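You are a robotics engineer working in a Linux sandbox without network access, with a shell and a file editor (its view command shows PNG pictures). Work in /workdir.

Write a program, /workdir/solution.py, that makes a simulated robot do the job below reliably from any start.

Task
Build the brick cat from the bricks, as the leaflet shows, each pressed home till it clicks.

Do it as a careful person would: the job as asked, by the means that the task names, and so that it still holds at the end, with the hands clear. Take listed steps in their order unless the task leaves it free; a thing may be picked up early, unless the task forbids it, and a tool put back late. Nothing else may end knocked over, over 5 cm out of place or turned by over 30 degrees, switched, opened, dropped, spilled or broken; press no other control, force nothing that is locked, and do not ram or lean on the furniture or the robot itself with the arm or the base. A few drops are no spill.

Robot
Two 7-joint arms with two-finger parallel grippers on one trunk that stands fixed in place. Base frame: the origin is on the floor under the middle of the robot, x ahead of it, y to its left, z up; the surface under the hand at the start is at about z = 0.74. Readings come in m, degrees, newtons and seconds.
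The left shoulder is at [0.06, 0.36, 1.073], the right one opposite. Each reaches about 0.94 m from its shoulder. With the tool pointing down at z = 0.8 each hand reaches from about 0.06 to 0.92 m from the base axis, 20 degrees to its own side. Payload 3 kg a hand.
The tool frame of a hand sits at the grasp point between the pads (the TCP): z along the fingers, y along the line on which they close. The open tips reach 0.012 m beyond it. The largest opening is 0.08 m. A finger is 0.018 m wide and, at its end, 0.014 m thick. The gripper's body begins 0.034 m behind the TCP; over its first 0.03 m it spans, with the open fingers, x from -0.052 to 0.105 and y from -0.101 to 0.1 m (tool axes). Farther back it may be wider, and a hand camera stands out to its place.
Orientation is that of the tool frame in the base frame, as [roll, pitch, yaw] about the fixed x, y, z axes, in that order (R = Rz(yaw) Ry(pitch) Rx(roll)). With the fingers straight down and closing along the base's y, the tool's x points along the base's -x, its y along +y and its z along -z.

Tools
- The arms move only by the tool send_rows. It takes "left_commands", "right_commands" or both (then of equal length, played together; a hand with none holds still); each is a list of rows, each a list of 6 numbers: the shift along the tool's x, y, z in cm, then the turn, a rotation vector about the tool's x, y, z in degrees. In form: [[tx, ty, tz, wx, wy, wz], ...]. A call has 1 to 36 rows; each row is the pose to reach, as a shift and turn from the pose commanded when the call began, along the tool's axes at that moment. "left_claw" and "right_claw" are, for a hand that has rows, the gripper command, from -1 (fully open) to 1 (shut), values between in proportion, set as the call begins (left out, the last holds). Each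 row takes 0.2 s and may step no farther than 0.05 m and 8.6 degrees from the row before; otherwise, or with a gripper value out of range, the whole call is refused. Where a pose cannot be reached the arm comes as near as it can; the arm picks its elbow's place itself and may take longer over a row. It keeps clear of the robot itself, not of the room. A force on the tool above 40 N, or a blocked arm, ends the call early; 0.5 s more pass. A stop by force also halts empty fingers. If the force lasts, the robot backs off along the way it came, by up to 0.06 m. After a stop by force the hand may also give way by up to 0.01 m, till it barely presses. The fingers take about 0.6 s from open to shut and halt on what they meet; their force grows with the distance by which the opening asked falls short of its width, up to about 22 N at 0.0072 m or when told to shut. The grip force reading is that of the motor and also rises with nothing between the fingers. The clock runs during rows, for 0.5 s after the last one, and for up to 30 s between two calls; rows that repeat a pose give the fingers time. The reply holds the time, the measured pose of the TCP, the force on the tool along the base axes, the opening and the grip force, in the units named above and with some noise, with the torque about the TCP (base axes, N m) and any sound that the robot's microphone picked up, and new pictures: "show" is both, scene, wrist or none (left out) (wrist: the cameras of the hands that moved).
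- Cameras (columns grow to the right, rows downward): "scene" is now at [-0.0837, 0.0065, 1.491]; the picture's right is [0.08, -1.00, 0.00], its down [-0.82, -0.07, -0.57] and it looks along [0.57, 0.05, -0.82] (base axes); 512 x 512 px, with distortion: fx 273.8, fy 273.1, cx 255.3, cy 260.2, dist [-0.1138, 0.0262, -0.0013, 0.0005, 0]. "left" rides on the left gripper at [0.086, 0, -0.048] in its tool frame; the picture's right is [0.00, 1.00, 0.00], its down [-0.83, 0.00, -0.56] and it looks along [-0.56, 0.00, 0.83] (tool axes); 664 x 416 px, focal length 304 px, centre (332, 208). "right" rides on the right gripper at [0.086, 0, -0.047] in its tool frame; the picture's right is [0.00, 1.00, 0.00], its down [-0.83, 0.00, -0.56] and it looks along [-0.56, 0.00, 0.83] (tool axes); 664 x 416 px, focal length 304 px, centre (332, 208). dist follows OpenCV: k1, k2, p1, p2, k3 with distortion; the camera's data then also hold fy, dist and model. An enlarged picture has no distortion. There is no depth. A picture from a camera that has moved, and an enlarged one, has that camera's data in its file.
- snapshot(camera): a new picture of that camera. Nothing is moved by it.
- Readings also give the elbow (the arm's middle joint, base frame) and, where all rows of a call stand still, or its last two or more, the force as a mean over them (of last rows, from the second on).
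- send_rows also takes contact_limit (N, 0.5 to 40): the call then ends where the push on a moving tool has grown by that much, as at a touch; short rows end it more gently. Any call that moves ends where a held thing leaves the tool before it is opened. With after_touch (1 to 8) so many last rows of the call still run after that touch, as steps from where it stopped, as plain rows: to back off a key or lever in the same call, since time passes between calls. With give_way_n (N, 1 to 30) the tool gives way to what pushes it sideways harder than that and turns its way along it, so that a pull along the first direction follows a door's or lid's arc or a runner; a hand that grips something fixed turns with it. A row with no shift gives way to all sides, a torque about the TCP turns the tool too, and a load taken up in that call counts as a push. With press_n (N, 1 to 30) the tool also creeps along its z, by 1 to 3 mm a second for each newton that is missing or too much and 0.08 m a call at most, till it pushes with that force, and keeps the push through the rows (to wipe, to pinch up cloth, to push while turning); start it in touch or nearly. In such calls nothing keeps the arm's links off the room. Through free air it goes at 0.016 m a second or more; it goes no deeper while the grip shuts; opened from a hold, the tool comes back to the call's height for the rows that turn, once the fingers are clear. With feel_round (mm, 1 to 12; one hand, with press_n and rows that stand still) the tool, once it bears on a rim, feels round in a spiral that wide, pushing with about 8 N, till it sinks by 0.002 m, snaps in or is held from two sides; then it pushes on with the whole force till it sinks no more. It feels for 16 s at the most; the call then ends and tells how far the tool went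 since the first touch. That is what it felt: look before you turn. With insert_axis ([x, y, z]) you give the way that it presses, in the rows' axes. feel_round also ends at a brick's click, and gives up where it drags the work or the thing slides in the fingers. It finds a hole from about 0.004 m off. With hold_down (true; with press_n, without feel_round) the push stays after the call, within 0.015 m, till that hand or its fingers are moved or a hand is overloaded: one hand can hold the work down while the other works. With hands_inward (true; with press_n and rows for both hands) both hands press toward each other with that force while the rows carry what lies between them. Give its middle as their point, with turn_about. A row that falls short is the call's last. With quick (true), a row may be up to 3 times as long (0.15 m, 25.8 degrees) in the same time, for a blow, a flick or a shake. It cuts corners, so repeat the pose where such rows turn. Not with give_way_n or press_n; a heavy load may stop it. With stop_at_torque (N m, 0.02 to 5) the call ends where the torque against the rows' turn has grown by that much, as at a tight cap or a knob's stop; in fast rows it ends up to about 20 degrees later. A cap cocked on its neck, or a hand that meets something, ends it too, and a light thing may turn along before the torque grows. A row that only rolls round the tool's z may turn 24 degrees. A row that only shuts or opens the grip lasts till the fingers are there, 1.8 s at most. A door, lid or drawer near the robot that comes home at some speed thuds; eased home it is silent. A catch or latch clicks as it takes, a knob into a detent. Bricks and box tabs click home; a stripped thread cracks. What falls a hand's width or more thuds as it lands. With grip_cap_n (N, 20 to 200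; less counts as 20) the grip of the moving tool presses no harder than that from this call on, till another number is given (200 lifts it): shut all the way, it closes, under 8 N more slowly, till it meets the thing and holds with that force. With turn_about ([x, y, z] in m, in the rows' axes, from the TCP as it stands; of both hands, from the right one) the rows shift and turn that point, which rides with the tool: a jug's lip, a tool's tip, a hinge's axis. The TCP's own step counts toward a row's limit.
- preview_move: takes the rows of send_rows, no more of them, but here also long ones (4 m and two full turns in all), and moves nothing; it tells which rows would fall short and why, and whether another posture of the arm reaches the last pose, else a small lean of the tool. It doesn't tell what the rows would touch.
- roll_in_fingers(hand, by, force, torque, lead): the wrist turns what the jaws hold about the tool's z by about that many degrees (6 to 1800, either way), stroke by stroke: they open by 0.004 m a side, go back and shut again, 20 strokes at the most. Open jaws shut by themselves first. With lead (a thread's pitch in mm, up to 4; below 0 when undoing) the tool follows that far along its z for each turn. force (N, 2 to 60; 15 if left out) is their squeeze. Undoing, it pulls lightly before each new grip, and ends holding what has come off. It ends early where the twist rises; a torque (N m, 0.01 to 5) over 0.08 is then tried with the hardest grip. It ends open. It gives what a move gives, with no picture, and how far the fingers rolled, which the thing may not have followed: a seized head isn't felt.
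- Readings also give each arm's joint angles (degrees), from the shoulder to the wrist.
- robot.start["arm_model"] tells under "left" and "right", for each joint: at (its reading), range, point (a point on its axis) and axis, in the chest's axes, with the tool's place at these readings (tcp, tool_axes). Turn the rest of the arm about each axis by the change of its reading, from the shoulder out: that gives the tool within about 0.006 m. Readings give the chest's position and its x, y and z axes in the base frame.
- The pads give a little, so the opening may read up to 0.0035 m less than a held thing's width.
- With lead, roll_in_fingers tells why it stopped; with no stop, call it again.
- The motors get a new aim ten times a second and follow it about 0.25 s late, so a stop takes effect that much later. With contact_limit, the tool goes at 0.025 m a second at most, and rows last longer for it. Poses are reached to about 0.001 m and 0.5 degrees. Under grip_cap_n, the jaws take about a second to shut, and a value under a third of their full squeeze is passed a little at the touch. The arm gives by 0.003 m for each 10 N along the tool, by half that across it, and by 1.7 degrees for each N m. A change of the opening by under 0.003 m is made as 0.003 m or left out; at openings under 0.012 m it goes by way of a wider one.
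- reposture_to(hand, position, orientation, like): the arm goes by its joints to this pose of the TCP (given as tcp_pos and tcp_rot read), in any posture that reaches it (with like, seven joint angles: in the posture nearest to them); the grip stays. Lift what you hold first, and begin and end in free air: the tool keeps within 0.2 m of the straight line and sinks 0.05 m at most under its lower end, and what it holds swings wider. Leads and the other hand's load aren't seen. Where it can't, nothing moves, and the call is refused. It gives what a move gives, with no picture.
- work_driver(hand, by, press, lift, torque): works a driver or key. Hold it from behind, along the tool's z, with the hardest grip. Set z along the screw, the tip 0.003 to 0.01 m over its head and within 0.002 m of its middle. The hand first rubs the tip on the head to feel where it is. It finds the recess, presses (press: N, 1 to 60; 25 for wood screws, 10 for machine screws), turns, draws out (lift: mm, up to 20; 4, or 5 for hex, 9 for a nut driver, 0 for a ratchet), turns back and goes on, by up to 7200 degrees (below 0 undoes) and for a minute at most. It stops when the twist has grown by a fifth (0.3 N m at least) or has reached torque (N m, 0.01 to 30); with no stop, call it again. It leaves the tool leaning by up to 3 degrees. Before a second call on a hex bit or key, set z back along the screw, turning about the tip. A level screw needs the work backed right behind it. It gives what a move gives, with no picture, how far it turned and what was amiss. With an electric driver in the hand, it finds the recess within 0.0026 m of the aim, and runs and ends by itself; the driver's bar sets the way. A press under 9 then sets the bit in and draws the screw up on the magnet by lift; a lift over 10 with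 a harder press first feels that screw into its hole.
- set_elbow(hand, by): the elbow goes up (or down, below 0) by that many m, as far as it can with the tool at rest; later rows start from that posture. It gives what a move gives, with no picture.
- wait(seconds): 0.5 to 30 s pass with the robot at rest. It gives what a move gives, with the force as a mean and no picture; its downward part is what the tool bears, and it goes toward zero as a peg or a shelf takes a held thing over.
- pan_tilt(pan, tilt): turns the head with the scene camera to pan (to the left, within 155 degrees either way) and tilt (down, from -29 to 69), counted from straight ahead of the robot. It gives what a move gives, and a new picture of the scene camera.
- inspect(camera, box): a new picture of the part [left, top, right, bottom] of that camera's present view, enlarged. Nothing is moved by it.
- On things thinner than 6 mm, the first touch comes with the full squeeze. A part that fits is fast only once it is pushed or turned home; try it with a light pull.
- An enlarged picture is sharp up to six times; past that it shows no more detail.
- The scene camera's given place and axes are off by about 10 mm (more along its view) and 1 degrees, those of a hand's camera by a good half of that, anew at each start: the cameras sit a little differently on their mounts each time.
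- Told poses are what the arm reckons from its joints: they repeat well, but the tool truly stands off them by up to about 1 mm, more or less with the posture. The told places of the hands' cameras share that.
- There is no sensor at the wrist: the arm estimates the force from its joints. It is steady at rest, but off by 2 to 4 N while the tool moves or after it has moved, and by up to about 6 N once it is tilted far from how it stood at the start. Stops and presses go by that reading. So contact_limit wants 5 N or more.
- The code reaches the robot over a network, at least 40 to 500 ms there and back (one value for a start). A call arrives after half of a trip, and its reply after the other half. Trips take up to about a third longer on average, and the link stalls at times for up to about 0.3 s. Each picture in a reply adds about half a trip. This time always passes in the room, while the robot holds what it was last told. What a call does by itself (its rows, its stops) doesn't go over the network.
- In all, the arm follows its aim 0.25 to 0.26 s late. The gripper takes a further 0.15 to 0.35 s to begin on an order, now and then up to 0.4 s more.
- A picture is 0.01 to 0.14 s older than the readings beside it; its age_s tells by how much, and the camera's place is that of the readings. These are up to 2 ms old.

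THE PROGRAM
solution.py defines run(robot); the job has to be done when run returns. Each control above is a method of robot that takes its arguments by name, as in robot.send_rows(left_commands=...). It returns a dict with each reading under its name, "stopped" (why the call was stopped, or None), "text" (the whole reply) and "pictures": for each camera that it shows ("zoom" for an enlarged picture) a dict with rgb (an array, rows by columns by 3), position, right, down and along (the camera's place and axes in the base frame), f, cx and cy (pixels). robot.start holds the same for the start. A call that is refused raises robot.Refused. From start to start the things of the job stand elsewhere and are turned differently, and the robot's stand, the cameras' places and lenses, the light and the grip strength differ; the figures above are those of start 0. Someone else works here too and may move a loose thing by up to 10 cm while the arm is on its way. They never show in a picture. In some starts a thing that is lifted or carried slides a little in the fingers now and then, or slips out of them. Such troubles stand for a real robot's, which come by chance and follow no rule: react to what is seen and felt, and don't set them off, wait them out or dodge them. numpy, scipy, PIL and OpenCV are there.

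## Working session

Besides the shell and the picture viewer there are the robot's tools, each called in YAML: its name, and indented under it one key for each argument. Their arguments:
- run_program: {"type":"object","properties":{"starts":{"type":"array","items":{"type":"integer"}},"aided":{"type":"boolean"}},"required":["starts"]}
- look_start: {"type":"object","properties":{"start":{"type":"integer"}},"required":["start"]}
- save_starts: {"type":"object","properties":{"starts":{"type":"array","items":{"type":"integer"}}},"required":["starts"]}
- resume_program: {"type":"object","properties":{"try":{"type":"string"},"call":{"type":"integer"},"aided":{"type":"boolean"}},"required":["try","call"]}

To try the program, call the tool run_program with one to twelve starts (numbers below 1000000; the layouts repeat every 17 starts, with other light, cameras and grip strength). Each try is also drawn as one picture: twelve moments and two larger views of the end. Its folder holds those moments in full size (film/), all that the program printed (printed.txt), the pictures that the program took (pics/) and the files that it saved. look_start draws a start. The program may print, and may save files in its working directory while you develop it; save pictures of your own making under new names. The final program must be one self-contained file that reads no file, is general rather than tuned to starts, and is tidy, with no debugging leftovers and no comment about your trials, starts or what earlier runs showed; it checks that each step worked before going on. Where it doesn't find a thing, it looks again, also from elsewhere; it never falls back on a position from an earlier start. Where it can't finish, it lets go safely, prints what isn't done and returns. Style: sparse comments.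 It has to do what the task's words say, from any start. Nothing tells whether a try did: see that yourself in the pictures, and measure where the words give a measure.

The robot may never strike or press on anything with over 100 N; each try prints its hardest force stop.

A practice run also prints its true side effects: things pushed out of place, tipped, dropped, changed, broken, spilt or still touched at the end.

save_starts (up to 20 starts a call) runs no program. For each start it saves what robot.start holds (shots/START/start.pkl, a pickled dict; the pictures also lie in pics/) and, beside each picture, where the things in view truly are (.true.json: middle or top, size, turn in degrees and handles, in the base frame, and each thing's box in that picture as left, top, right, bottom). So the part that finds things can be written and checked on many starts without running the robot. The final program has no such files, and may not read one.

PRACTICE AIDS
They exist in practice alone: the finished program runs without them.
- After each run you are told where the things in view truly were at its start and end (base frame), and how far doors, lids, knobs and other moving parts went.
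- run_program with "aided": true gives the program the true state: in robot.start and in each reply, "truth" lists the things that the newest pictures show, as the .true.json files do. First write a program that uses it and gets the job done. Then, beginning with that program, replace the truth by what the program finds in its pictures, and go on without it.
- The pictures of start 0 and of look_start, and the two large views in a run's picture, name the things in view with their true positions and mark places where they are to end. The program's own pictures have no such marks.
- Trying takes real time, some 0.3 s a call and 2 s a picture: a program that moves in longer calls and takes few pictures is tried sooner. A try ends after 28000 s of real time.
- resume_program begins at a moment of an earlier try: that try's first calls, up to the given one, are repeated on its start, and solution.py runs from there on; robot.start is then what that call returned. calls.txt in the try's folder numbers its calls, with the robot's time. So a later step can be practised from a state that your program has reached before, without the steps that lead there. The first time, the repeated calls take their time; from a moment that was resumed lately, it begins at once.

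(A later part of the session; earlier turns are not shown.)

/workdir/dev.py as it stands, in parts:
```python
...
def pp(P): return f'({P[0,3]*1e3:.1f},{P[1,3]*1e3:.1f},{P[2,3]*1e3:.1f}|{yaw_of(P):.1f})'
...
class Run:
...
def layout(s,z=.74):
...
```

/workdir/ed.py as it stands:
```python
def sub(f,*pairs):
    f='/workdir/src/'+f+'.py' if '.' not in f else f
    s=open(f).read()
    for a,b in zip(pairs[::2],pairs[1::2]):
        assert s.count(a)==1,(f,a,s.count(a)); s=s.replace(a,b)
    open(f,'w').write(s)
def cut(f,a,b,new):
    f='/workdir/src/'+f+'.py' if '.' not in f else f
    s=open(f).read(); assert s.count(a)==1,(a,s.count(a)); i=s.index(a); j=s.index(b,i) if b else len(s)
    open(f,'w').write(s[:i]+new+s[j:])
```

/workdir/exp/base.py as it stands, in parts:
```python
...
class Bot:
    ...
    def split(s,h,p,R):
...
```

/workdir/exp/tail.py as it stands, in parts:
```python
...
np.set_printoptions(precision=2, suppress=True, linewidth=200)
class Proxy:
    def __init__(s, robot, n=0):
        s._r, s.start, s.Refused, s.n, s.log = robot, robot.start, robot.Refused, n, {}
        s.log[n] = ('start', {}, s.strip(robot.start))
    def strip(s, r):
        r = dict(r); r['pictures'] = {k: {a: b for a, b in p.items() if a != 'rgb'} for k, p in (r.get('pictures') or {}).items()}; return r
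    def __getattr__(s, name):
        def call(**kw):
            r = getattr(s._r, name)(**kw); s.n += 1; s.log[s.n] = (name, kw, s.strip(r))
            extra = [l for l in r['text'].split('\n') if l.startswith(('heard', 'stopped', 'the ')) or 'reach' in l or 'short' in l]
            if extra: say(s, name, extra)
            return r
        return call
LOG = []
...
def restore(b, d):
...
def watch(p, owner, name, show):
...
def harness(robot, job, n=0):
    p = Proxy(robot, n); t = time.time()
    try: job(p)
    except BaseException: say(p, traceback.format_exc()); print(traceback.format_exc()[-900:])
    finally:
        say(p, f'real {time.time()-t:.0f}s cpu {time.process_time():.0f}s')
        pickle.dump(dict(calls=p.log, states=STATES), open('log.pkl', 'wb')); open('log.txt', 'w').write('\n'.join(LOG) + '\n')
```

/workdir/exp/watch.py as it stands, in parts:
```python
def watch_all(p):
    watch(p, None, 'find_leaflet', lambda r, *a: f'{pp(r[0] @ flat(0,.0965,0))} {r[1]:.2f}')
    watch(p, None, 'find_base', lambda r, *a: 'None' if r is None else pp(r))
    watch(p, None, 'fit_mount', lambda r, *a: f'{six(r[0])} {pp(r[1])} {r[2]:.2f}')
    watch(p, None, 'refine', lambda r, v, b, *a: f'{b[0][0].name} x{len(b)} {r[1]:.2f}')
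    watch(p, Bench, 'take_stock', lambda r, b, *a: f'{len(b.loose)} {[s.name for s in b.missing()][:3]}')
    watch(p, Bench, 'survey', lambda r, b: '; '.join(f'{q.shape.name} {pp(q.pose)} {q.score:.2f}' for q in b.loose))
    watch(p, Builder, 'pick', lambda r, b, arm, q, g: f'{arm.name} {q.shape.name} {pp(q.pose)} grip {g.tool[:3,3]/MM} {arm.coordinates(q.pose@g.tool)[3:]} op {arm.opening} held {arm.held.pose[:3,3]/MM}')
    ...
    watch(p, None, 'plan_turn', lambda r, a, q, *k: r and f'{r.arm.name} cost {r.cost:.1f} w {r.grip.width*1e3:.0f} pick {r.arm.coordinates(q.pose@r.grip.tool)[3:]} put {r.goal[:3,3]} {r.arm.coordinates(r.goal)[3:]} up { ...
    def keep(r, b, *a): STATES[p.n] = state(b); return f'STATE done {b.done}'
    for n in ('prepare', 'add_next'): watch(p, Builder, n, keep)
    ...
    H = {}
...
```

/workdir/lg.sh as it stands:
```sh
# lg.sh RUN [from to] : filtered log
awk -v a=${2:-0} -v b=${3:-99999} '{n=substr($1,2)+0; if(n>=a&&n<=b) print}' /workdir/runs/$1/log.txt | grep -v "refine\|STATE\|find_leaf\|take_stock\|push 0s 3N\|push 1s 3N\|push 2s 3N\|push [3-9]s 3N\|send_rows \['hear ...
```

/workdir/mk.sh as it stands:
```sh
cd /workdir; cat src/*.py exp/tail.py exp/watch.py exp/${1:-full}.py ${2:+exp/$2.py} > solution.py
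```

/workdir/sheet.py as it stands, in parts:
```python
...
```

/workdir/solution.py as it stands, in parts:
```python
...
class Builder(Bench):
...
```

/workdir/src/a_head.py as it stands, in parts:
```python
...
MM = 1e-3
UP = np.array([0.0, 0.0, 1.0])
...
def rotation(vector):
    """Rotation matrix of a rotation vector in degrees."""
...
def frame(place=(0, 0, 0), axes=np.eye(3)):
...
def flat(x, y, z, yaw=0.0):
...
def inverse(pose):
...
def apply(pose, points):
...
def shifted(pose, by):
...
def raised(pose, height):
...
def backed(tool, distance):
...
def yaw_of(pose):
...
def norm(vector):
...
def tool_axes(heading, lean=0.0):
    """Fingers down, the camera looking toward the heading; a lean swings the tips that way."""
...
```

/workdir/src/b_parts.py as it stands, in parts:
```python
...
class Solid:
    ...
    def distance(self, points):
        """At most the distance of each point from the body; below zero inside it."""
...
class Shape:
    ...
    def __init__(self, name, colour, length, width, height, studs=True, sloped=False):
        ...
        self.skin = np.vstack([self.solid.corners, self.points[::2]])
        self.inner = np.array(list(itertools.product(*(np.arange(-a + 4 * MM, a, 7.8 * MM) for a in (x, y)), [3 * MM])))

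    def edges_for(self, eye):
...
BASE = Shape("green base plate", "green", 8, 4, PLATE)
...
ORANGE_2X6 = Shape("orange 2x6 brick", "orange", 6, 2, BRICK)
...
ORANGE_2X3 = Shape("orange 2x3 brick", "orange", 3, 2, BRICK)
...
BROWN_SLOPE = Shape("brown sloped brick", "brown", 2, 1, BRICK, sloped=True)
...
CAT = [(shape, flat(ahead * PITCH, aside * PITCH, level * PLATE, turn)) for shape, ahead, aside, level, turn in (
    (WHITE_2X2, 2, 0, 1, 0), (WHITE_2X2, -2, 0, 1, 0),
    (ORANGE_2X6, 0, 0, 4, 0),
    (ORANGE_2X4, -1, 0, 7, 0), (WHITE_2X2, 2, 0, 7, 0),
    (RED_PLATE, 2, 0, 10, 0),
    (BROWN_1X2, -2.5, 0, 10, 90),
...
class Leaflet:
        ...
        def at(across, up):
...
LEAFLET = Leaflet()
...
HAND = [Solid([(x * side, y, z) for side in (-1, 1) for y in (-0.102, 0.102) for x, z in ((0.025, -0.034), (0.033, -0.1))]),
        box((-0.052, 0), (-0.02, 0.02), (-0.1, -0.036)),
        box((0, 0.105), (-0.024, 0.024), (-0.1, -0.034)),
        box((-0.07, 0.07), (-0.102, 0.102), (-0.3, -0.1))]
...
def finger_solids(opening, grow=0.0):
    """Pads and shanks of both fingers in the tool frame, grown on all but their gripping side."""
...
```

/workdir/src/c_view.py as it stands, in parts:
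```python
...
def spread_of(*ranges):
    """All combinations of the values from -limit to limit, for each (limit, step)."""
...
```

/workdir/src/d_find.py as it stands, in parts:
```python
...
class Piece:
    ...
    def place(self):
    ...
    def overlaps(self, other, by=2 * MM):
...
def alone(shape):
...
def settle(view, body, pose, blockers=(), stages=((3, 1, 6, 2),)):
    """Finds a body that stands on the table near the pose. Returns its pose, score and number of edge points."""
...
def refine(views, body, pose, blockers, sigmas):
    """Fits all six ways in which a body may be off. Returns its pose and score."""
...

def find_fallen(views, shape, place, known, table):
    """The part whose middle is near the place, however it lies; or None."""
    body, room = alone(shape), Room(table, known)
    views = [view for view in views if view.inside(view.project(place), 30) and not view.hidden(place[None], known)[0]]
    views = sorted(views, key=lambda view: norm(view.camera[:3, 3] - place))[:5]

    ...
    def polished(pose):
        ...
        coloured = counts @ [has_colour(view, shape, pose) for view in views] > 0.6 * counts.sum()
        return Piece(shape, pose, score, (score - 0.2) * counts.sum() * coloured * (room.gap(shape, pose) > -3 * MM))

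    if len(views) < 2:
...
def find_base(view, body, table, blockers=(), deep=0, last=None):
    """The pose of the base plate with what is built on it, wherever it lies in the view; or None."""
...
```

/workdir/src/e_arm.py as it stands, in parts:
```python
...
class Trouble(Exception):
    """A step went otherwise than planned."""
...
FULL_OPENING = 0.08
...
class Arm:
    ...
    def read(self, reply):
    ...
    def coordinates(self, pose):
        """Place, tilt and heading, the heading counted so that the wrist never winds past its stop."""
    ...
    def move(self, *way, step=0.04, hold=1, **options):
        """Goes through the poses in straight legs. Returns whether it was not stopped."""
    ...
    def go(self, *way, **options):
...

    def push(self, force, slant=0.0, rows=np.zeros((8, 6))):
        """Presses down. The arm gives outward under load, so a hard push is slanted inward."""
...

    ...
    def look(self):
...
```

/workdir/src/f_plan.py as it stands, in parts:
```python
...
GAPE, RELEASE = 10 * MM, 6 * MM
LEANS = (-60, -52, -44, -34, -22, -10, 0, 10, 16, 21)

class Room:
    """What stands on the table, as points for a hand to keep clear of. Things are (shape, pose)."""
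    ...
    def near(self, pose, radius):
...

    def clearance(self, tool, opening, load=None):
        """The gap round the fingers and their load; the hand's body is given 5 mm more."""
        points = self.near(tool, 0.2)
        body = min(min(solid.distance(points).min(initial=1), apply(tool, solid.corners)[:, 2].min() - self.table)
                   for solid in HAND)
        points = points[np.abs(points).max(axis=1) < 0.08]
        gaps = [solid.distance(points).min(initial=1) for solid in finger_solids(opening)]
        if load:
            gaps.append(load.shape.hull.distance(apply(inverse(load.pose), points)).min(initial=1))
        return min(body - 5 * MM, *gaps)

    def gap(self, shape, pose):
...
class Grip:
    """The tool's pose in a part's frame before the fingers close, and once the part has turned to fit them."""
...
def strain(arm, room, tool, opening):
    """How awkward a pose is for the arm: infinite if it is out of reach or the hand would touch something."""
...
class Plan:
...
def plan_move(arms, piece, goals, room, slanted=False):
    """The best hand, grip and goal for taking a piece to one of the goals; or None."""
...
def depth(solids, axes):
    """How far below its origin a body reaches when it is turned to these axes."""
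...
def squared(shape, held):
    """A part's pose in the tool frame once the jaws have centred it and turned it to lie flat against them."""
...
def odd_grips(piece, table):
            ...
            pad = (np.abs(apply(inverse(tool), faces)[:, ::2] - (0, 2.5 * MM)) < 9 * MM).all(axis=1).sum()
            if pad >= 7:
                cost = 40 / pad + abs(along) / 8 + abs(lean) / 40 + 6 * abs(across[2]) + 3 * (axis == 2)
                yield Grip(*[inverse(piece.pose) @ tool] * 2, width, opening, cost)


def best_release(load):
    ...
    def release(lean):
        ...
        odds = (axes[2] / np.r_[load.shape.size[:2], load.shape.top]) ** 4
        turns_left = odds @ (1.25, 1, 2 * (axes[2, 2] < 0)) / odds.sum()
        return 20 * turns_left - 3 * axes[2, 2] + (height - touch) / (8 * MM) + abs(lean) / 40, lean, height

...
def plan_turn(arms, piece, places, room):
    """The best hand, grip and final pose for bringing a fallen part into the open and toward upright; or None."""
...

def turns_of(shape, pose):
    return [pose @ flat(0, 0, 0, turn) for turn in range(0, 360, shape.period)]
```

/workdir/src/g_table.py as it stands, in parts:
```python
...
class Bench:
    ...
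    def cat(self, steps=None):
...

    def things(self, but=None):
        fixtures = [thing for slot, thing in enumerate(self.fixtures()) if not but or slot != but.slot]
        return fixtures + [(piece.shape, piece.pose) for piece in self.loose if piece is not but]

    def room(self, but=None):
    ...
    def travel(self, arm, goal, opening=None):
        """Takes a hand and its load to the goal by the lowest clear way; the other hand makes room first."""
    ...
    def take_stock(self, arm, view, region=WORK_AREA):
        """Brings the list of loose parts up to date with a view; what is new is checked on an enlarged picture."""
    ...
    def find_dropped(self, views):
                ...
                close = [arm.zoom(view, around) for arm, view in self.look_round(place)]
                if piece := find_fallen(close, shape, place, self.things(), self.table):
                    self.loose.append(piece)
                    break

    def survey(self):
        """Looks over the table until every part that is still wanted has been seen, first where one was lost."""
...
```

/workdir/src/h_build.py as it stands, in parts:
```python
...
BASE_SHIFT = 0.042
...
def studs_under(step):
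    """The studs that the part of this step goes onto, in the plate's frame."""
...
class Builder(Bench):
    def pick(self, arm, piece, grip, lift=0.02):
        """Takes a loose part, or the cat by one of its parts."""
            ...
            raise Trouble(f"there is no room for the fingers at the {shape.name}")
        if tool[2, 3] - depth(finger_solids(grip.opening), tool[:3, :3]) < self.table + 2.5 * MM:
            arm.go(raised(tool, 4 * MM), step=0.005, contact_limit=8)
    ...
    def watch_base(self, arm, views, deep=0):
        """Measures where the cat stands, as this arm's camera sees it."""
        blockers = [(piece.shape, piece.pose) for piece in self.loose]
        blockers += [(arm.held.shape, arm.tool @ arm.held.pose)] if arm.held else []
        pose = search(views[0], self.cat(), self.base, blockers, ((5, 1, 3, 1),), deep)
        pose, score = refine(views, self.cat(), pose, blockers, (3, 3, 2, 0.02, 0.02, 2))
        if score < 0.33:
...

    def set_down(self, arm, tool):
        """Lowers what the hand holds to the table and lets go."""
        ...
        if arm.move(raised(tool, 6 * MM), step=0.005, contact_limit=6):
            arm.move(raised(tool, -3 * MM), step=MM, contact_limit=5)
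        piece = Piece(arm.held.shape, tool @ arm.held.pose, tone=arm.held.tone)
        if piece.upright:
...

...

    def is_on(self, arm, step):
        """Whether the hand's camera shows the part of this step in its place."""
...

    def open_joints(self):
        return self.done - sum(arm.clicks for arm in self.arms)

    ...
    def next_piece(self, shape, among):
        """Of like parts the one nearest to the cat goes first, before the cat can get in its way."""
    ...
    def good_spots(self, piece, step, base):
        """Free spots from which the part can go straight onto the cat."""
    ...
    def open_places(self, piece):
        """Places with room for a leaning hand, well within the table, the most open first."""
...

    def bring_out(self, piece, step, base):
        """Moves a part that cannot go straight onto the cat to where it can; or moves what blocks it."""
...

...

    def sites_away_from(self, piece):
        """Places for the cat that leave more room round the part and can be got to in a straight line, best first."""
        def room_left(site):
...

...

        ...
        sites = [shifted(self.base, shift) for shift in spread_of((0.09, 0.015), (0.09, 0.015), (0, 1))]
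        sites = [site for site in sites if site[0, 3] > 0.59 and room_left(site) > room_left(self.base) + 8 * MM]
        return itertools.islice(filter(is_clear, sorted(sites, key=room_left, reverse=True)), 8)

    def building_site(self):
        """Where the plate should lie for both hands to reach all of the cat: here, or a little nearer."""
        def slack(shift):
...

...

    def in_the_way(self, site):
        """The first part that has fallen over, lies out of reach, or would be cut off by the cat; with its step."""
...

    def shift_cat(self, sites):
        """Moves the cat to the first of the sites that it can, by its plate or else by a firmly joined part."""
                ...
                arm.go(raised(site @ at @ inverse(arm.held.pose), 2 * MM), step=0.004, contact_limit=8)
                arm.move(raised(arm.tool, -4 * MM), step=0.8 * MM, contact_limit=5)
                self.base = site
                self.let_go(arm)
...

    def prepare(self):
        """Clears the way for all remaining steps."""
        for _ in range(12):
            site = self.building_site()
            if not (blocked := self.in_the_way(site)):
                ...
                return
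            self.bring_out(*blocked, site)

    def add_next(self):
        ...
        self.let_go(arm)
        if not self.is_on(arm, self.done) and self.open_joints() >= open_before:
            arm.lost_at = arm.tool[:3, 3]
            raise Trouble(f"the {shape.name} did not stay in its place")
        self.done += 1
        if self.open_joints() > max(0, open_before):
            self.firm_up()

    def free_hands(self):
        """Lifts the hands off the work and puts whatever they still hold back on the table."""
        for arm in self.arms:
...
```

```bash
cd /workdir && cp -r src /tmp/src_0730 && cat > /tmp/e.py <<'EOF'
from ed import *
sub('b_parts','''        self.inner = np.array(list(itertools.product(*(np.arange(-a + 4 * MM, a, 7.8 * MM) for a in (x, y)), [3 * MM])))
''','''        grid = itertools.product(*(np.arange(-a + 4 * MM, a, 7.8 * MM) for a in (x, y)), (3 * MM, height - 3 * MM))
        self.inner = np.array([point for point in grid if self.solid.distance(np.array(point)) < -2 * MM])
''')
sub('d_find','''def find_fallen(views, shape, place, known, table):
    """The part whose middle is near the place, however it lies; or None."""
    body, room = alone(shape), Room(table, known)
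''','''def can_rest(piece, fixtures, loose, table):
    """Whether a part can lie like this: not inside the cat, and flat on the table or else touching something."""
    shape, pose = piece.shape, piece.pose
    if Room(table, fixtures).gap(shape, pose) < -5 * MM or any(piece.overlaps(Piece(*thing)) for thing in fixtures):
        return False
    lies_flat = (shape.hull.planes[:, :3] @ pose[2, :3]).min() < -0.985
    on_table = apply(pose, shape.hull.corners)[:, 2].min() < table + 4 * MM
    return (lies_flat and on_table) or Room(table, fixtures + loose).gap(shape, pose) < 6 * MM


def find_fallen(views, shape, place, fixtures, loose, table):
    """The part whose middle is near the place, however it lies; or None."""
    body, known = alone(shape), fixtures + loose
''','''        return Piece(shape, pose, score, (score - 0.2) * counts.sum() * coloured * (room.gap(shape, pose) > -3 * MM))
''','''        likely = coloured and can_rest(Piece(shape, pose), fixtures, loose, table)
        return Piece(shape, pose, score, (score - 0.2) * counts.sum() * likely)
''')
sub('g_table','''                if piece := find_fallen(close, shape, place, self.things(), self.table):
                    self.loose.append(piece)
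                    break
''','''                if piece := find_fallen(close, shape, place, self.fixtures(), self.lying(), self.table):
                    self.loose = [other for other in self.loose if not other.overlaps(piece)] + [piece]
                    break
''','''    def things(self, but=None):
        fixtures = [thing for slot, thing in enumerate(self.fixtures()) if not but or slot != but.slot]
        return fixtures + [(piece.shape, piece.pose) for piece in self.loose if piece is not but]
''','''    def lying(self, but=None):
        return [(piece.shape, piece.pose) for piece in self.loose if piece is not but]

    def things(self, but=None):
        return [thing for slot, thing in enumerate(self.fixtures()) if not but or slot != but.slot] + self.lying(but)
''')
sub('f_plan','LEANS = (-60, -52, -44, -34, -22, -10, 0, 10, 16, 21)','LEANS = (-60, -52, -44, -34, -22, -10, 0, 10, 16, 21, 34, 46)',
'''            if pad >= 7:
''','''            if pad >= 7 and Room(table, [(shape, piece.pose)]).body_gap(tool) > 5 * MM:
''','''        points = self.near(tool, 0.2)
        body = min(min(solid.distance(points).min(initial=1), apply(tool, solid.corners)[:, 2].min() - self.table)
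                   for solid in HAND)
        points = points[np.abs(points).max(axis=1) < 0.08]
''','''        points = self.near(tool, 0.11)
        points = points[np.abs(points).max(axis=1) < 0.08]
''','''        return min(body - 5 * MM, *gaps)
''','''        return min(self.body_gap(tool) - 5 * MM, *gaps)
''','''    def clearance(self, tool, opening, load=None):
''','''    def body_gap(self, tool):
        points = self.near(tool, 0.2)
        return min(tool[2, 3] - depth(HAND, tool[:3, :3]) - self.table, *(solid.distance(points).min(initial=1) for solid in HAND))

    def clearance(self, tool, opening, load=None):
''','''        turns_left = odds @ (1.25, 1, 2 * (axes[2, 2] < 0)) / odds.sum()
''','''        # A part too long for the jaws cannot be rolled from its side, but has to be stood on its end first.
        from_side = 1 if load.shape.size[0] + GAPE < FULL_OPENING else 2.25
        turns_left = odds @ (1.25, from_side, 2.25 * (axes[2, 2] < 0)) / odds.sum()
''','''def turns_of(shape, pose):
''','''def plan_drag(arms, piece, places, room):
    """The best hand, touch and final pose for sliding a part toward the places with shut fingers; or None."""
    skin = apply(piece.pose, piece.shape.skin)
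    top = skin[skin[:, 2] > skin[:, 2].max() - 2 * MM]
    along = piece.pose[:3, 0] * np.ptp(top @ piece.pose[:3, 0]) / 2
    tips = np.vstack([solid.corners for solid in finger_solids(0)])
    touches = []
    for arm, share, heading, lean in itertools.product(arms, (0, -0.7, 0.7), range(0, 360, 20), (0, 21, -22, -44, -60)):
        axes = tool_axes(heading, lean)
        tip = tips[tips @ axes[2] < (tips @ axes[2]).min() + 0.5 * MM].mean(axis=0)
        tool = frame(top.mean(axis=0) + share * along - axes @ tip, axes)
        if (cost := abs(lean) / 20 + 2 * abs(share) + strain(arm, room, tool, 0)) < np.inf:
            touches.append((cost, arm, tool))
    least = min(room.gap(piece.shape, piece.pose) - MM, 3 * MM)
    ways = [0.05 * rotation((0, 0, heading))[:, 0] for heading in range(0, 360, 20)]
    for way in sorted(ways, key=lambda way: min(norm((piece.place + way)[:2] - place) for place in places))[:10]:
        steps = np.outer((0.15, 0.4, 0.7, 1), way)
        if all(room.gap(piece.shape, shifted(piece.pose, step)) > least for step in steps):
            for cost, arm, tool in sorted(touches, key=lambda touch: touch[0]):
                if all(strain(arm, room, shifted(tool, step), 0) < np.inf for step in steps):
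                    return Plan(cost, arm, Grip(*[inverse(piece.pose) @ tool] * 2, 0, 0, 0), shifted(piece.pose, way))


def turns_of(shape, pose):
''')
cut('h_build','    def pick(self, arm, piece, grip, lift=0.02):','        if tool[2, 3] - depth(','''    def close_in(self, arm, piece, grip):
        """Brings the hand near a part, looking twice on the way. Returns the tool pose of the grip."""
        shape = piece.shape
        self.travel(arm, backed(piece.pose @ grip.tool, 0.085), grip.opening)
        if piece.slot is not None:
            piece.pose = self.watch_base(arm, [arm.look()]) @ self.cat()[piece.slot][1]
        else:
            self.take_stock(arm, arm.look(), [(middle - 0.1, middle + 0.1) for middle in piece.place[:2]])
            if piece not in self.loose or piece.shape is not shape:
                raise Trouble(f"the {shape.name} is no longer where it was")
        arm.go(backed(piece.pose @ grip.tool, 0.031))
        before = piece.place
        piece.pose, score, _ = settle(arm.look(), alone(shape), piece.pose, self.things(piece))
        if score < 0.27 or norm(piece.place - before) > (2.5 if piece.upright else 4.5) * MM:
            if score < 0.27 and piece in self.loose:
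                self.lose(arm, piece)
            raise Trouble(f"the {shape.name} has moved")
        if self.room(piece).clearance(piece.pose @ grip.tool, grip.opening) < 0.3 * MM:
            raise Trouble(f"there is no room for the fingers at the {shape.name}")
        return piece.pose @ grip.tool

    def lose(self, arm, piece):
        """Forgets how a part lies, so that the next survey looks for it from here."""
        self.loose.remove(piece)
        arm.lost_at = piece.place

    def drag(self, arm, piece, grip, goal):
        way = goal[:3, 3] - piece.place
        tool = self.close_in(arm, piece, grip)
        self.lose(arm, piece)
        arm.lost_at = goal[:3, 3]
        arm.go(raised(tool, 5 * MM), step=0.005, contact_limit=8)
        arm.move(raised(tool, -6 * MM), step=MM, contact_limit=5)
        pressed = raised(arm.tool, -1.5 * MM)
        arm.move(pressed, shifted(pressed, way), step=0.005, contact_limit=15)
        arm.move(raised(arm.tool, 8 * MM), backed(raised(arm.tool, 8 * MM), 0.03), step=0.015)

    def pick(self, arm, piece, grip, lift=0.02):
        """Takes a loose part, or the cat by one of its parts."""
        shape, tool = piece.shape, self.close_in(arm, piece, grip)
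''')
sub('h_build','''        blockers = [(piece.shape, piece.pose) for piece in self.loose]
        blockers += [(arm.held.shape, arm.tool @ arm.held.pose)] if arm.held else []
''','''        blockers = self.lying() + ([(arm.held.shape, arm.tool @ arm.held.pose)] if arm.held else [])
''','''            blockers = [(piece.shape, piece.pose) for piece in self.loose]
            if (pose := find_base(view, self.cat(), self.table, blockers, last=self.base)) is not None:
                pose, _ = refine([view], self.cat(), pose, blockers, (2, 2, 0.5, 0.02, 0.02, 2))
''','''            if (pose := find_base(view, self.cat(), self.table, self.lying(), last=self.base)) is not None:
                pose, _ = refine([view], self.cat(), pose, self.lying(), (2, 2, 0.5, 0.02, 0.02, 2))
''','''            arm.move(raised(tool, -3 * MM), step=MM, contact_limit=5)
        piece =''','''            arm.touch_down(raised(tool, -3 * MM))
        piece =''','''                arm.move(raised(arm.tool, -4 * MM), step=0.8 * MM, contact_limit=5)
''','''                arm.touch_down(raised(arm.tool, -4 * MM))
''','''        if not self.is_on(arm, self.done) and self.open_joints() >= open_before:
            arm.lost_at = arm.tool[:3, 3]
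            raise Trouble(f"the {shape.name} did not stay in its place")
        self.done += 1
''','''        self.done += 1
        if not self.is_on(arm) and self.open_joints() > open_before:
            self.done -= 1
            arm.lost_at = arm.tool[:3, 3]
            raise Trouble(f"the {shape.name} did not stay in its place")
''')
cut('h_build','    def is_on(self, arm, step):','    def open_joints','''    def is_on(self, arm):
        """Whether the hand's camera shows the newest part in its place."""
        view, (shape, at) = arm.look(), self.cat()[-1]
        try:
            there = self.watch_base(arm, [view]) @ at
        except Trouble:
            return False
        others = self.things(Piece(shape, there, slot=self.done))
        pose, score = refine([view], alone(shape), there, others, (1, 1, 0.3, 0.3, 0.3, 1))
        return score > 0.35 and norm((pose - there)[:3, 3]) < 1.5 * MM

''')
sub('e_arm','''    def push(self, force''','''    def touch_down(self, lowest):
        """Sinks until it touches, and eases off: fingers that bear on the table would jam as they open."""
        if not self.move(lowest, step=0.8 * MM, contact_limit=5):
            self.move(raised(self.tool, 1.5 * MM))

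    def push(self, force''')
cut('h_build','    def bring_out(self, piece, step, base):','    def sites_away_from','''    def bring_out(self, piece, step, base, cat_first):
        """Gets a part that cannot go straight onto the cat nearer to that: by carrying it, sliding it, or moving the cat."""
        room, places = self.room(piece), self.open_places(piece)
        if piece.upright:
            spots = list(itertools.islice(self.good_spots(piece, step, base), 0, 60, 3))
            plan = plan_move(self.arms, piece, spots, room, slanted=True)
        else:
            plan = plan_turn(self.arms, piece, places, room)
        beside_cat = BASE.solid.distance(apply(inverse(self.base), apply(piece.pose, piece.shape.middle)) * (1, 1, 0)) > 0
        slide = not plan and beside_cat and plan_drag(self.arms, piece, places, room)
        if plan:
            self.pick(plan.arm, piece, plan.grip)
            self.set_down(plan.arm, plan.goal @ inverse(plan.arm.held.pose) if piece.upright else plan.goal)
        elif beside_cat and (cat_first or not slide) and self.shift_cat(self.sites_away_from(piece)):
            self.lose(self.arms[0], piece)
        elif slide:
            self.drag(slide.arm, piece, slide.grip, slide.goal)
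        else:
            raise Trouble(f"the {piece.shape.name} cannot be reached")
        self.survey()

''')
sub('h_build','''        for _ in range(12):
            site = self.building_site()''','''        for attempt in range(12):
            site = self.building_site()''','self.bring_out(*blocked, site)','self.bring_out(*blocked, site, cat_first=attempt % 3 == 2)',
'''        sites = [site for site in sites if site[0, 3] > 0.59 and room_left(site) > room_left(self.base) + 8 * MM]
''','''        sites = [site for site in sites if site[0, 3] > 0.59 and self.reach_over(site) > -10 * MM and
                 room_left(site) > room_left(self.base) + 8 * MM]
''')
cut('h_build','    def building_site(self):','    def in_the_way','''    def reach_over(self, base):
        """How much farther both arms could stretch over any part of a cat that stands there."""
        tools = [frame(apply(base, at[:3, 3]) + 0.018 * UP, tool_axes(0)) for _, at in CAT]
        return min(arm.slack(tool) for arm in self.arms for tool in tools)

    def building_site(self):
        """Where the plate should lie for both hands to reach all of the cat: here, or a little nearer."""
        if self.reach_over(self.base) > (-10 if self.done else 11) * MM:
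            return self.base
        shifts = sorted(spread_of((BASE_SHIFT, 0.007), (BASE_SHIFT, 0.007), (0, 1)), key=norm)
        sites = [shifted(self.base, shift) for shift in shifts if norm(shift) <= BASE_SHIFT]
        return max(sites, key=lambda site: min(self.reach_over(site), 0.022))

''')
EOF
PYTHONPATH=. python /tmp/e.py && cat t17.py t19.py
```

```text
from dev import *
TRUE={0:[(.7,.027,.813),(.729,.082,.758),(.57,.058,.748)],1:[(.864,.062,.748),(.746,-.053,.743),(.599,-.075,.752),(.743,-.01,.752)],
2:[(.673,.005,.816),(.672,.007,.833),(.694,-.037,.856)],3:[(.657,.05,.748),(.642,-.118,.748),(.609,.004,.748),(.673,.039,.756)],
5:[(.844,.045,.752),(.795,-.15,.743),(.753,-.002,.748),(.8,-.062,.748)],7:[(.662,-.03,.751),(.821,.04,.752),(.778,.188,.748),(.783,.008,.757)],
8:[(.713,.052,.76),(.758,.107,.746)],10:[(.649,-.137,.752),(.761,-.038,.756),(.778,-.113,.749),(.759,0,.756)]}
CASES=pickle.load(open('/tmp/fallen.pkl','rb')) if os.path.exists('/tmp/fallen.pkl') else {}
for s in map(int,sys.argv[1].split(',')):
    r=Run(f'024_start{s}'); ks=[k for k in sorted(r.states) if 'drop' in r.states[k]]; extra=[]
    for i,k in enumerate(ks):
        _,b=builder_at(f'024_start{s}',k); shape=SN[r.states[k]['drop'][0]]
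        end=min([q for q in r.states if q>k] or [999])
        ns=[q for q in r.pics('snapshot') if k<q<end]; ns=ns[:-2] if end<999 else ns
        if len(ns)<2: print(s,i,'no views'); continue
        views=[r.view(n) for n in ns]; t=time.time()
        known=b.things()+extra
        places=list(unexplained_places(views,shape,known,b.table)); t1=time.time()-t
        print(s,i,shape.name,len(views),'true',TRUE[s][i],'blobs',[((p-TRUE[s][i])/MM).round().astype(int).tolist() for p in places],f'{t1:.0f}s',end=' ')
        p=min(places,key=lambda p:norm(p-TRUE[s][i]),default=None)
        f=find_fallen(views,shape,p,known,b.table) if p is not None else None
        if f:
            print('->',((apply(f.pose,shape.middle)-TRUE[s][i])/MM).round(1),'up',f.pose[:3,2],f'{f.score:.2f} {f.weight:.0f} {time.time()-t:.0f}s',flush=True); extra.append((shape,f.pose))
            pickle.dump(dict(run=f'024_start{s}',k=k,ns=ns,shape=shape.name,pose=f.pose),open(f'/tmp/fallen_{s}_{i}.pkl','wb'))
        else: print('-> None',flush=True)
from dev import *
for f in sorted(glob.glob('/tmp/fallen_*_*.pkl'))[int(sys.argv[1])::2]:
    d=pickle.load(open(f,'rb')); r,b=builder_at(d['run'],d['k']); p=Piece(SN[d['shape']],d['pose']); b.loose.append(p); t=time.time()
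    print(f[12:-4],d['shape'][:12],'done',b.done,'rel',(apply(inverse(b.base),apply(p.pose,p.shape.middle))/MM).round(),'up',p.pose[2,:3],end=' ')
    def plan():
        if p.upright:
            q=b.plan_step(p,b.done+b.wanted().index(p.shape),b.base,b.loose) or plan_move(b.arms,p,list(itertools.islice(b.free_spots(p.shape,p.pose,b.base,p),0,30,6)),b.room(p),True)
            return q and 'plain'
        q=plan_turn(b.arms,p,b.open_places(p),b.room(p))
        return q and f'{q.arm.name} cost {q.cost:.1f} w {q.grip.width*1e3:.0f} pick {q.arm.coordinates(p.pose@q.grip.tool)[3:].round()} put {q.goal[:3,3]} {q.arm.coordinates(q.goal)[3:].round()} up {(q.goal@inverse(q.grip.tool))[2,:3]}'
    q=plan()
    if not q:
        ok=None
        for site in b.sites_away_from(p):
            for slot in [0]+[s+1 for s in range(b.done)[::-1] if len(studs_under(s))>2]:
                sh,at=b.cat()[slot]; h=Piece(sh,b.base@at,slot=slot)
                if plan_move(b.arms,h,[site@at],b.room(h)): ok=(slot,((site-b.base)[:2,3]/MM).round()); break
            if ok: b.base=site; break
        print('SHIFT',ok,end=' '); q=ok and plan()
    print(q,f'{time.time()-t:.0f}s',flush=True)
```

```bash
cd /workdir && cat > t23.py <<'EOF'
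# virtual execution of prepare() on random displaced / fallen parts
from dev import *
r0=Run('025_start311')
class R:
    start=r0.calls[0][2]
    def snapshot(s,camera): return {'pictures':{camera:r0.calls[1 if camera=='left' else 2][2]['pictures'][camera]}}
def rest(shape,P):
    pl=shape.hull.planes; com=shape.middle; down=-P[2,:3]
    t=np.where(pl[:,:3]@down>1e-6,-(pl[:,:3]@com+pl[:,3])/np.maximum(pl[:,:3]@down,1e-6),9); n=pl[t.argmin(),:3]
    if not shape.sloped: n=np.eye(3)[np.abs(n).argmax()]*np.sign(n[np.abs(n).argmax()])
    A=Rotation.align_vectors([-UP],[P[:3,:3]@n])[0].as_matrix()@P[:3,:3]; m=apply(P,com); Q=frame(m-A@com,A); Q[2,3]=.74+depth([shape.hull],A); return Q
class V(Builder):
    def pick(s,arm,piece,grip,lift=0):
        arm.held=Piece(piece.shape,squared(piece.shape,inverse(grip.closed)),slot=piece.slot); s.loose=[q for q in s.loose if q is not piece]
    def set_down(s,arm,tool):
        P=rest(arm.held.shape,tool@arm.held.pose); s.loose.append(Piece(arm.held.shape,P)); s.acts.append('C' if P[2,2]>.99 else 'T'); s.last=s.loose[-1]; arm.held=None
    def drag(s,arm,piece,grip,goal): piece.pose=goal; s.acts.append('D')
    def lose(s,arm,piece): pass
    def survey(s): pass
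    def shift_cat(s,sites):
        slots=[0]+[k+1 for k in range(s.done)[::-1] if len(studs_under(k))>2]
        for site,slot in itertools.product(sites,slots):
            sh,at=s.cat()[slot]; h=Piece(sh,s.base@at,slot=slot)
            if plan_move(s.arms,h,[site@at],s.room(h),slanted=not s.done): s.base=site; s.acts.append('S'); return True
        s.acts.append('s'); return False
mode=sys.argv[1]
for seed in range(int(sys.argv[2]),int(sys.argv[3])):
    rng=np.random.default_rng(seed); b=V(R()); b.acts=[]; pieces,b.leaflet=layout(seed%17); base=[p for p in pieces if p.shape is BASE][0]; b.base=base.pose; b.loose=[p for p in pieces if p is not base]; t=time.time()
    try:
        if mode=='far':
            for _ in range(999):
                p=b.loose[rng.integers(13)]; a=rng.uniform(0,7); P=flat(*p.place[:2]+rng.uniform(.06,.09)*np.array([np.cos(a),np.sin(a)]),.74,yaw_of(p.pose)+rng.normal(0,12))
                rr=min(norm(P[:2,3]-a.shoulder[:2]) for a in b.arms)
                if b.room(p).gap(p.shape,P)>.008 and .8<rr<.875 and P[0,3]>.55: break
            p.pose=P; tag=f'r {rr:.3f} {pp(P)}'
        else:
            b.prepare(); b.done=int(rng.integers(0,13))
            for k in range(b.done): b.loose.remove(b.next_piece(CAT[k][0],b.loose))
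            p=b.next_piece(CAT[b.done][0],b.loose); b.acts=[]
            for _ in range(999):
                A=Rotation.random(random_state=rng).as_matrix() if rng.random()<.7 else rotation((0,0,rng.uniform(0,360)))
                P=rest(p.shape,frame(b.base[:3,3]+np.r_[rng.normal(0,.06,2),0],A))
                if b.room(p).gap(p.shape,P)>.001 and not Piece(p.shape,P).overlaps(Piece(BASE,b.base),0) and P[0,3]>.53: break
            p.pose=P; tag=f'done {b.done} rel {(apply(inverse(b.base),apply(P,p.shape.middle))/MM).round()} up {P[2,:3].round(1)}'
        b.prepare(); res='ok' if not b.in_the_way(b.base) else 'STUCK'
    except Trouble as e: res='FAIL '+str(e)
    print(seed,p.shape.name,tag,''.join(b.acts),res,f'{time.time()-t:.0f}s',flush=True)
EOF
export OMP_NUM_THREADS=1; (timeout 560 python t23.py far 0 60 > /tmp/far.txt 2>&1 & timeout 560 python t23.py fall 0 60 > /tmp/fall.txt 2>&1; wait; cat /tmp/far.txt /tmp/fall.txt | sed 's/  */ /g')
```

```text
0 white 2x2 brick r 0.806 (837.1,145.1,740.0|100.9) CS ok 12s
1 orange 2x6 brick r 0.819 (872.5,-254.7,740.0|83.0) CCCC ok 34s
2 orange 2x3 brick r 0.869 (928.6,368.0,740.0|65.9) CCCC ok 36s
3 white 2x2 brick r 0.814 (820.4,-68.6,740.0|128.3) CCC ok 33s
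4 orange 2x3 brick r 0.868 (920.1,246.2,740.0|93.8) CCs FAIL the orange 2x3 brick cannot be reached 26s
5 orange 2x6 brick r 0.814 (854.8,-184.2,740.0|76.0) C ok 5s
6 red 2x2 plate r 0.803 (863.0,338.3,740.0|110.1) CC ok 16s
7 orange 2x3 brick r 0.831 (891.4,362.7,740.0|122.8) CS ok 15s
8 red 2x2 plate r 0.802 (861.5,346.6,740.0|76.2) CCCCCS ok 41s
9 orange 2x6 brick r 0.806 (821.7,-96.9,740.0|81.8) CC ok 15s
10 white 2x2 brick r 0.854 (910.2,281.4,740.0|66.9) CCCCC ok 46s
11 white 2x2 brick r 0.825 (861.8,167.6,740.0|93.8) CCC ok 20s
12 white 2x2 brick r 0.800 (782.0,15.3,740.0|49.7) CCCS ok 30s
13 brown sloped brick r 0.816 (851.7,163.4,740.0|126.8) CCs FAIL the brown sloped brick cannot be reached 19s
14 orange 2x6 brick r 0.820 (869.0,-223.3,740.0|89.0) CCCCS ok 23s
15 white 2x2 brick r 0.841 (864.3,112.8,740.0|80.5) CCCCCS ok 30s
16 orange 2x3 brick r 0.806 (862.7,284.9,740.0|73.4) CCS ok 18s
17 orange 2x6 brick r 0.832 (875.8,-194.4,740.0|74.5) CS ok 5s
18 white 2x2 brick r 0.803 (846.5,197.6,740.0|33.3) CCCCC ok 59s
19 orange 2x4 brick r 0.839 (852.8,84.9,740.0|-119.5) CCCCC ok 49s
0 brown sloped brick done 11 rel [-52. 67. 7.] up [-0.7 0. -0.8] DTC ok 4s
1 brown 1x2 brick done 6 rel [-29. -91. 12.] up [0. 0. 1.] ok 35s
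2 pink tile done 10 rel [-18. -51. 3.] up [ 0. -0. -1.] DDTC ok 38s
3 pink tile done 10 rel [ 48. -112. 3.] up [-0. 0. -1.] TC ok 22s
4 orange 2x4 brick done 9 rel [-96. -1. 12.] up [0. 0. 1.] C ok 52s
5 white 1x2 brick done 8 rel [ 62. -65. 16.] up [-1. 0. -0.] C ok 3s
6 red 2x2 plate done 5 rel [-98. -22. 5.] up [ 0. -0. -1.] TC ok 7s
7 brown sloped brick done 12 rel [ 2. 86. 12.] up [0. 0. 1.] SC ok 25s
8 orange 2x4 brick done 9 rel [135. -38. 12.] up [0. 0. 1.] ok 31s
9 red 2x2 plate done 5 rel [ -5. 156. 5.] up [-0. -0. -1.] TC ok 16s
10 pink tile done 10 rel [ 24. -109. 3.] up [0. 0. 1.] C ok 37s
11 white 2x2 brick done 1 rel [25. 91. 12.] up [0. 0. 1.] C ok 34s
12 orange 2x3 brick done 7 rel [-50. 94. 12.] up [0. 0. 1.] ok 34s
13 brown sloped brick done 11 rel [ 9. 45. 16.] up [1. 0. 0.] SDC ok 25s
14 white 2x2 brick done 1 rel [ 18. 169. 12.] up [ 0. 0. -1.] TC ok 27s
15 brown sloped brick done 12 rel [-16. -59. 12.] up [0. 0. 1.] DC ok 36s
16 orange 2x3 brick done 7 rel [-57. 61. 24.] up [ 1. -0. -0.] SCC ok 32s
17 orange 2x4 brick done 9 rel [-37. 120. 32.] up [-1. 0. 0.] C ok 4s
18 brown sloped brick done 11 rel [-96. -99. 12.] up [0. 0. 1.] ok 39s
19 orange 2x3 brick done 7 rel [92. -9. 24.] up [-1. 0. 0.] TC ok 42s
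```

```bash
cd /workdir && cat > t24.py <<'EOF'
exec(open('t23.py').read().split('mode=sys')[0])
for seed,shape,P in [(4,ORANGE_2X3,flat(.9201,.2462,.74,93.8)),(13,BROWN_SLOPE,flat(.8517,.1634,.74,126.8)),(9,ORANGE_2X6,flat(.906,-.188,.74,76))]:
    b=V(R()); pieces,b.leaflet=layout(seed%17); b.base=[p for p in pieces if p.shape is BASE][0].pose; b.loose=[p for p in pieces if p.shape is not BASE]
    p=min([q for q in b.loose if q.shape is shape],key=lambda q:norm(q.place-P[:3,3])); p.pose=P
    print('leaflet frame',apply(inverse(b.leaflet),P[:3,3])/MM,'gap',Room(.74,[(LEAFLET,b.leaflet)]).gap(shape,P)/MM,'others',Room(.74,b.lying(p)).gap(shape,P)/MM)
    for name,room in (('all',b.room(p)),('fix',Room(.74,b.fixtures())),('none',Room(.74,[]))):
        t=time.time(); q=plan_drag(b.arms,p,b.open_places(p),room); print(name,q and (q.arm.name,q.cost,q.arm.coordinates(P@q.grip.tool),q.arm.slack(P@q.grip.tool),(q.goal-P)[:2,3]),time.time()-t)
EOF
OMP_NUM_THREADS=1 python t24.py
```

```text
leaflet frame [-246.2   44.6    0. ] gap 26.51128385274752 others 76.79134670231784
all None 0.0931406021118164
fix None 0.09454536437988281
none ('left', np.float64(2.8652030990621116), array([   0.92,    0.25,    0.78,   -0.  ,  -44.  , -180.  ]), np.float64(0.020842480630861915), array([-0.05,  0.02])) 0.08385729789733887
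leaflet frame [-241.59   36.03    0.  ] gap 35.164804245717754 others 66.11894209719152
all None 0.13805317878723145
fix None 0.11676454544067383
none ('left', 1.05, array([  0.86,   0.16,   0.78,   0.  , -21.  ,   0.  ]), np.float64(0.02754119900795904), array([-0.05,  0.02])) 0.08234238624572754
leaflet frame [226.34 -35.61   0.  ] gap 1.8246343150005033 others 1000.0
all ('right', np.float64(2.2183130463757808), array([  0.9 ,  -0.19,   0.78,  15.05, -41.35, 200.  ]), np.float64(0.02488554346015137), array([-0.05,  0.  ])) 0.09368538856506348
fix ('right', np.float64(2.2183130463757808), array([  0.9 ,  -0.19,   0.78,  15.05, -41.35, 200.  ]), np.float64(0.02488554346015137), array([-0.05,  0.  ])) 0.08705568313598633
none ('right', np.float64(2.2183130463757808), array([  0.9 ,  -0.19,   0.78,  15.05, -41.35, 200.  ]), np.float64(0.02488554346015137), array([-0.05,  0.  ])) 0.08036112785339355
```

```bash
cd /workdir && cat > /tmp/e.py <<'EOF'
from ed import *
sub('f_plan','''    for arm, share, heading, lean in itertools.product(arms, (0, -0.7, 0.7), range(0, 360, 20), (0, 21, -22, -44, -60)):
        axes = tool_axes(heading, lean)
''','''    slants = itertools.product(range(0, 360, 20), (0, 21, -22, -44, -60), (0, 14, -14, 28, -28))
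    for (heading, lean, roll), arm, share in itertools.product(slants, arms, (0, -0.7, 0.7)):
        axes = tool_axes(heading, lean) @ rotation((roll, 0, 0))
''','abs(lean) / 20 + 2 * abs(share)','abs(lean) / 20 + abs(roll) / 8 + 2 * abs(share)')
sub('exp/watch.py','''    def keep(r, b, *a)''','''    watch(p, None, 'plan_drag', lambda r, a, q, *k: r and f'{r.arm.name} cost {r.cost:.1f} at {r.arm.coordinates(q.pose@r.grip.tool)} to {pp(r.goal)}' or 'None')
    watch(p, Builder, 'drag', lambda r, *a: 'done')
    def keep(r, b, *a)''','''    watch(p, None, 'refine', lambda r, v, b, *a: f'{b[0][0].name} x{len(b)} {r[1]:.2f}')''','''    watch(p, None, 'refine', lambda r, v, b, *a: None if a[2][3] == 6 else f'{b[0][0].name} x{len(b)} {r[1]:.2f}')''')
EOF
PYTHONPATH=. python /tmp/e.py; OMP_NUM_THREADS=1 python t24.py | cut -c1-200
cat > exp/cont.py <<'EOF'
class Enough(BaseException): pass
real_run, real_init, real_next = run, Builder.__init__, Builder.add_next
def run(robot):
    d = pickle.load(open(f'/workdir/runs/{RUN}/log.pkl', 'rb')); t = robot.start['time_s']
    n = min((k for k in d['calls'] if 'time_s' in d['calls'][k][2]), key=lambda k: abs(d['calls'][k][2]['time_s'] - t))
    st = d['states'][max(k for k in d['states'] if k <= n)]
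    def init(b, p):
        real_init(b, p); restore(b, st); globals().get('tweak', lambda b: 0)(b)
    def add_next(b):
        if b.done >= st['done'] + STEPS: raise Enough
        real_next(b)
    Builder.__init__, Builder.add_next = init, add_next
    def job(p):
        watch_all(p); p.limit = n + CALLS
        try: real_run(p)
        except Enough: pass
        print('\n'.join(' '.join(l.split()).replace('[ ', '[')[:170] for l in LOG if not any(w in l for w in ('send_rows', 'refine', 'STATE', 'take_stock', 'survey', 'find_base', 'hover', ' push ', 'watch_', 'sight', 'work TROUBLE'))))
    harness(robot, job, n)
EOF
python - <<'EOF'
from ed import *
sub('exp/tail.py',"            r = getattr(s._r, name)(**kw);","            if s.n > s.limit: raise Enough\n            r = getattr(s._r, name)(**kw);","class Proxy:\n","class Enough(BaseException): pass\nclass Proxy:\n    limit = 1e9\n","    except BaseException:","    except Enough: print('(stopped by the call limit)')\n    except BaseException:")
sub('exp/cont.py',"class Enough(BaseException): pass\n","")
EOF
cat > cont.sh <<'EOF'
# cont.sh RUN STEPS CALLS [python]
cd /workdir; sh mk.sh cont; printf "RUN, STEPS, CALLS = '$1', $2, $3\n$4\n" >> solution.py
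EOF
sh cont.sh 025_start315 0 160; sed -n 50,64p runs/025_start315/calls.txt; grep -n STATE runs/025_start315/log.txt; sh lg.sh 025_start315 45 61 | cut -c1-100
```

```text
leaflet frame [-246.2   44.6    0. ] gap 26.51128385274752 others 76.79134670231784
all ('left', np.float64(6.091840952250513), array([   0.91,    0.25,    0.78,  -29.24,  -35.17, -205.68]), np.float64(0.020363494048434516), array([-0.05,  0.02])) 0.4202895164489746
fix ('left', np.float64(6.091840952250513), array([   0.91,    0.25,    0.78,  -29.24,  -35.17, -205.68]), np.float64(0.020363494048434516), array([-0.05,  0.02])) 0.408095121383667
none ('left', np.float64(2.8652030990621116), array([   0.92,    0.25,    0.78,   -0.  ,  -44.  , -180.  ]), np.float64(0.020842480630861915), array([-0.05,  0.02])) 0.3944823741912842
leaflet frame [-241.59   36.03    0.  ] gap 35.164804245717754 others 66.11894209719152
all ('left', 7.1, array([   0.85,    0.15,    0.78,  -30.74,  -40.16, -191.5 ]), np.float64(0.06962255238561332), array([-0.03,  0.04])) 0.7167415618896484
fix ('left', 5.7, array([   0.85,    0.15,    0.78,  -42.62,  -27.22, -211.5 ]), np.float64(0.05517503383256428), array([-0.05,  0.02])) 0.5663208961486816
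none ('left', 1.05, array([  0.86,   0.16,   0.78,   0.  , -21.  ,   0.  ]), np.float64(0.02754119900795904), array([-0.05,  0.02])) 0.38948583602905273
leaflet frame [226.34 -35.61   0.  ] gap 1.8246343150005033 others 1000.0
all ('right', np.float64(2.2183130463757808), array([  0.9 ,  -0.19,   0.78,  15.05, -41.35, 200.  ]), np.float64(0.02488554346015137), array([-0.05,  0.  ])) 0.43625688552856445
fix ('right', np.float64(2.2183130463757808), array([  0.9 ,  -0.19,   0.78,  15.05, -41.35, 200.  ]), np.float64(0.02488554346015137), array([-0.05,  0.  ])) 0.41048097610473633
none ('right', np.float64(2.2183130463757808), array([  0.9 ,  -0.19,   0.78,  15.05, -41.35, 200.  ]), np.float64(0.02488554346015137), array([-0.05,  0.  ])) 0.3527970314025879
50 137.2 s send_rows
51 141.1 s send_rows
52 143.8 s send_rows
53 144.2 s snapshot
54 151.4 s send_rows
55 155.3 s send_rows
56 155.7 s snapshot
57 158.8 s inspect
58 162.3 s send_rows
59 166.1 s send_rows
60 168.8 s send_rows
61 169.2 s snapshot
62 175.5 s send_rows
63 175.9 s snapshot
64 182.5 s send_rows
22:[25] get_bearings 118s STATE done 0
[45] survey 211s red 2x2 plate (703.1,242.6,740.3|85.4) 0.94; white 2x2 brick (791.3,89.6,740.3|25.7
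[49] pick TROUBLE the orange 2x6 brick has moved
[49] pick TROUBLE the orange 2x6 brick has moved
[49] prepare TROUBLE the orange 2x6 brick has moved
[49] work TROUBLE the orange 2x6 brick has moved
[53] find_base 5s (702.6,-18.2,740.3|-75.3)
[53] survey 0s red 2x2 plate (703.1,242.6,740.3|85.4) 0.94; white 2x2 brick (791.3,89.6,740.3|25.7) 
[57] pick TROUBLE the orange 2x6 brick is no longer where it was
[57] pick TROUBLE the orange 2x6 brick is no longer where it was
[57] prepare TROUBLE the orange 2x6 brick is no longer where it was
[57] work TROUBLE the orange 2x6 brick is no longer where it was
[61] find_base 6s (702.6,-18.6,740.3|-75.2)
[61] survey 0s red 2x2 plate (703.1,242.6,740.3|85.4) 0.94; white 2x2 brick (791.3,89.6,740.3|25.7) 
[61] shift_cat 0s False (702.6,-18.1,740.3|-75.2)
[61] prepare TROUBLE the orange 2x6 brick cannot be reached
[61] work TROUBLE the orange 2x6 brick cannot be reached
```

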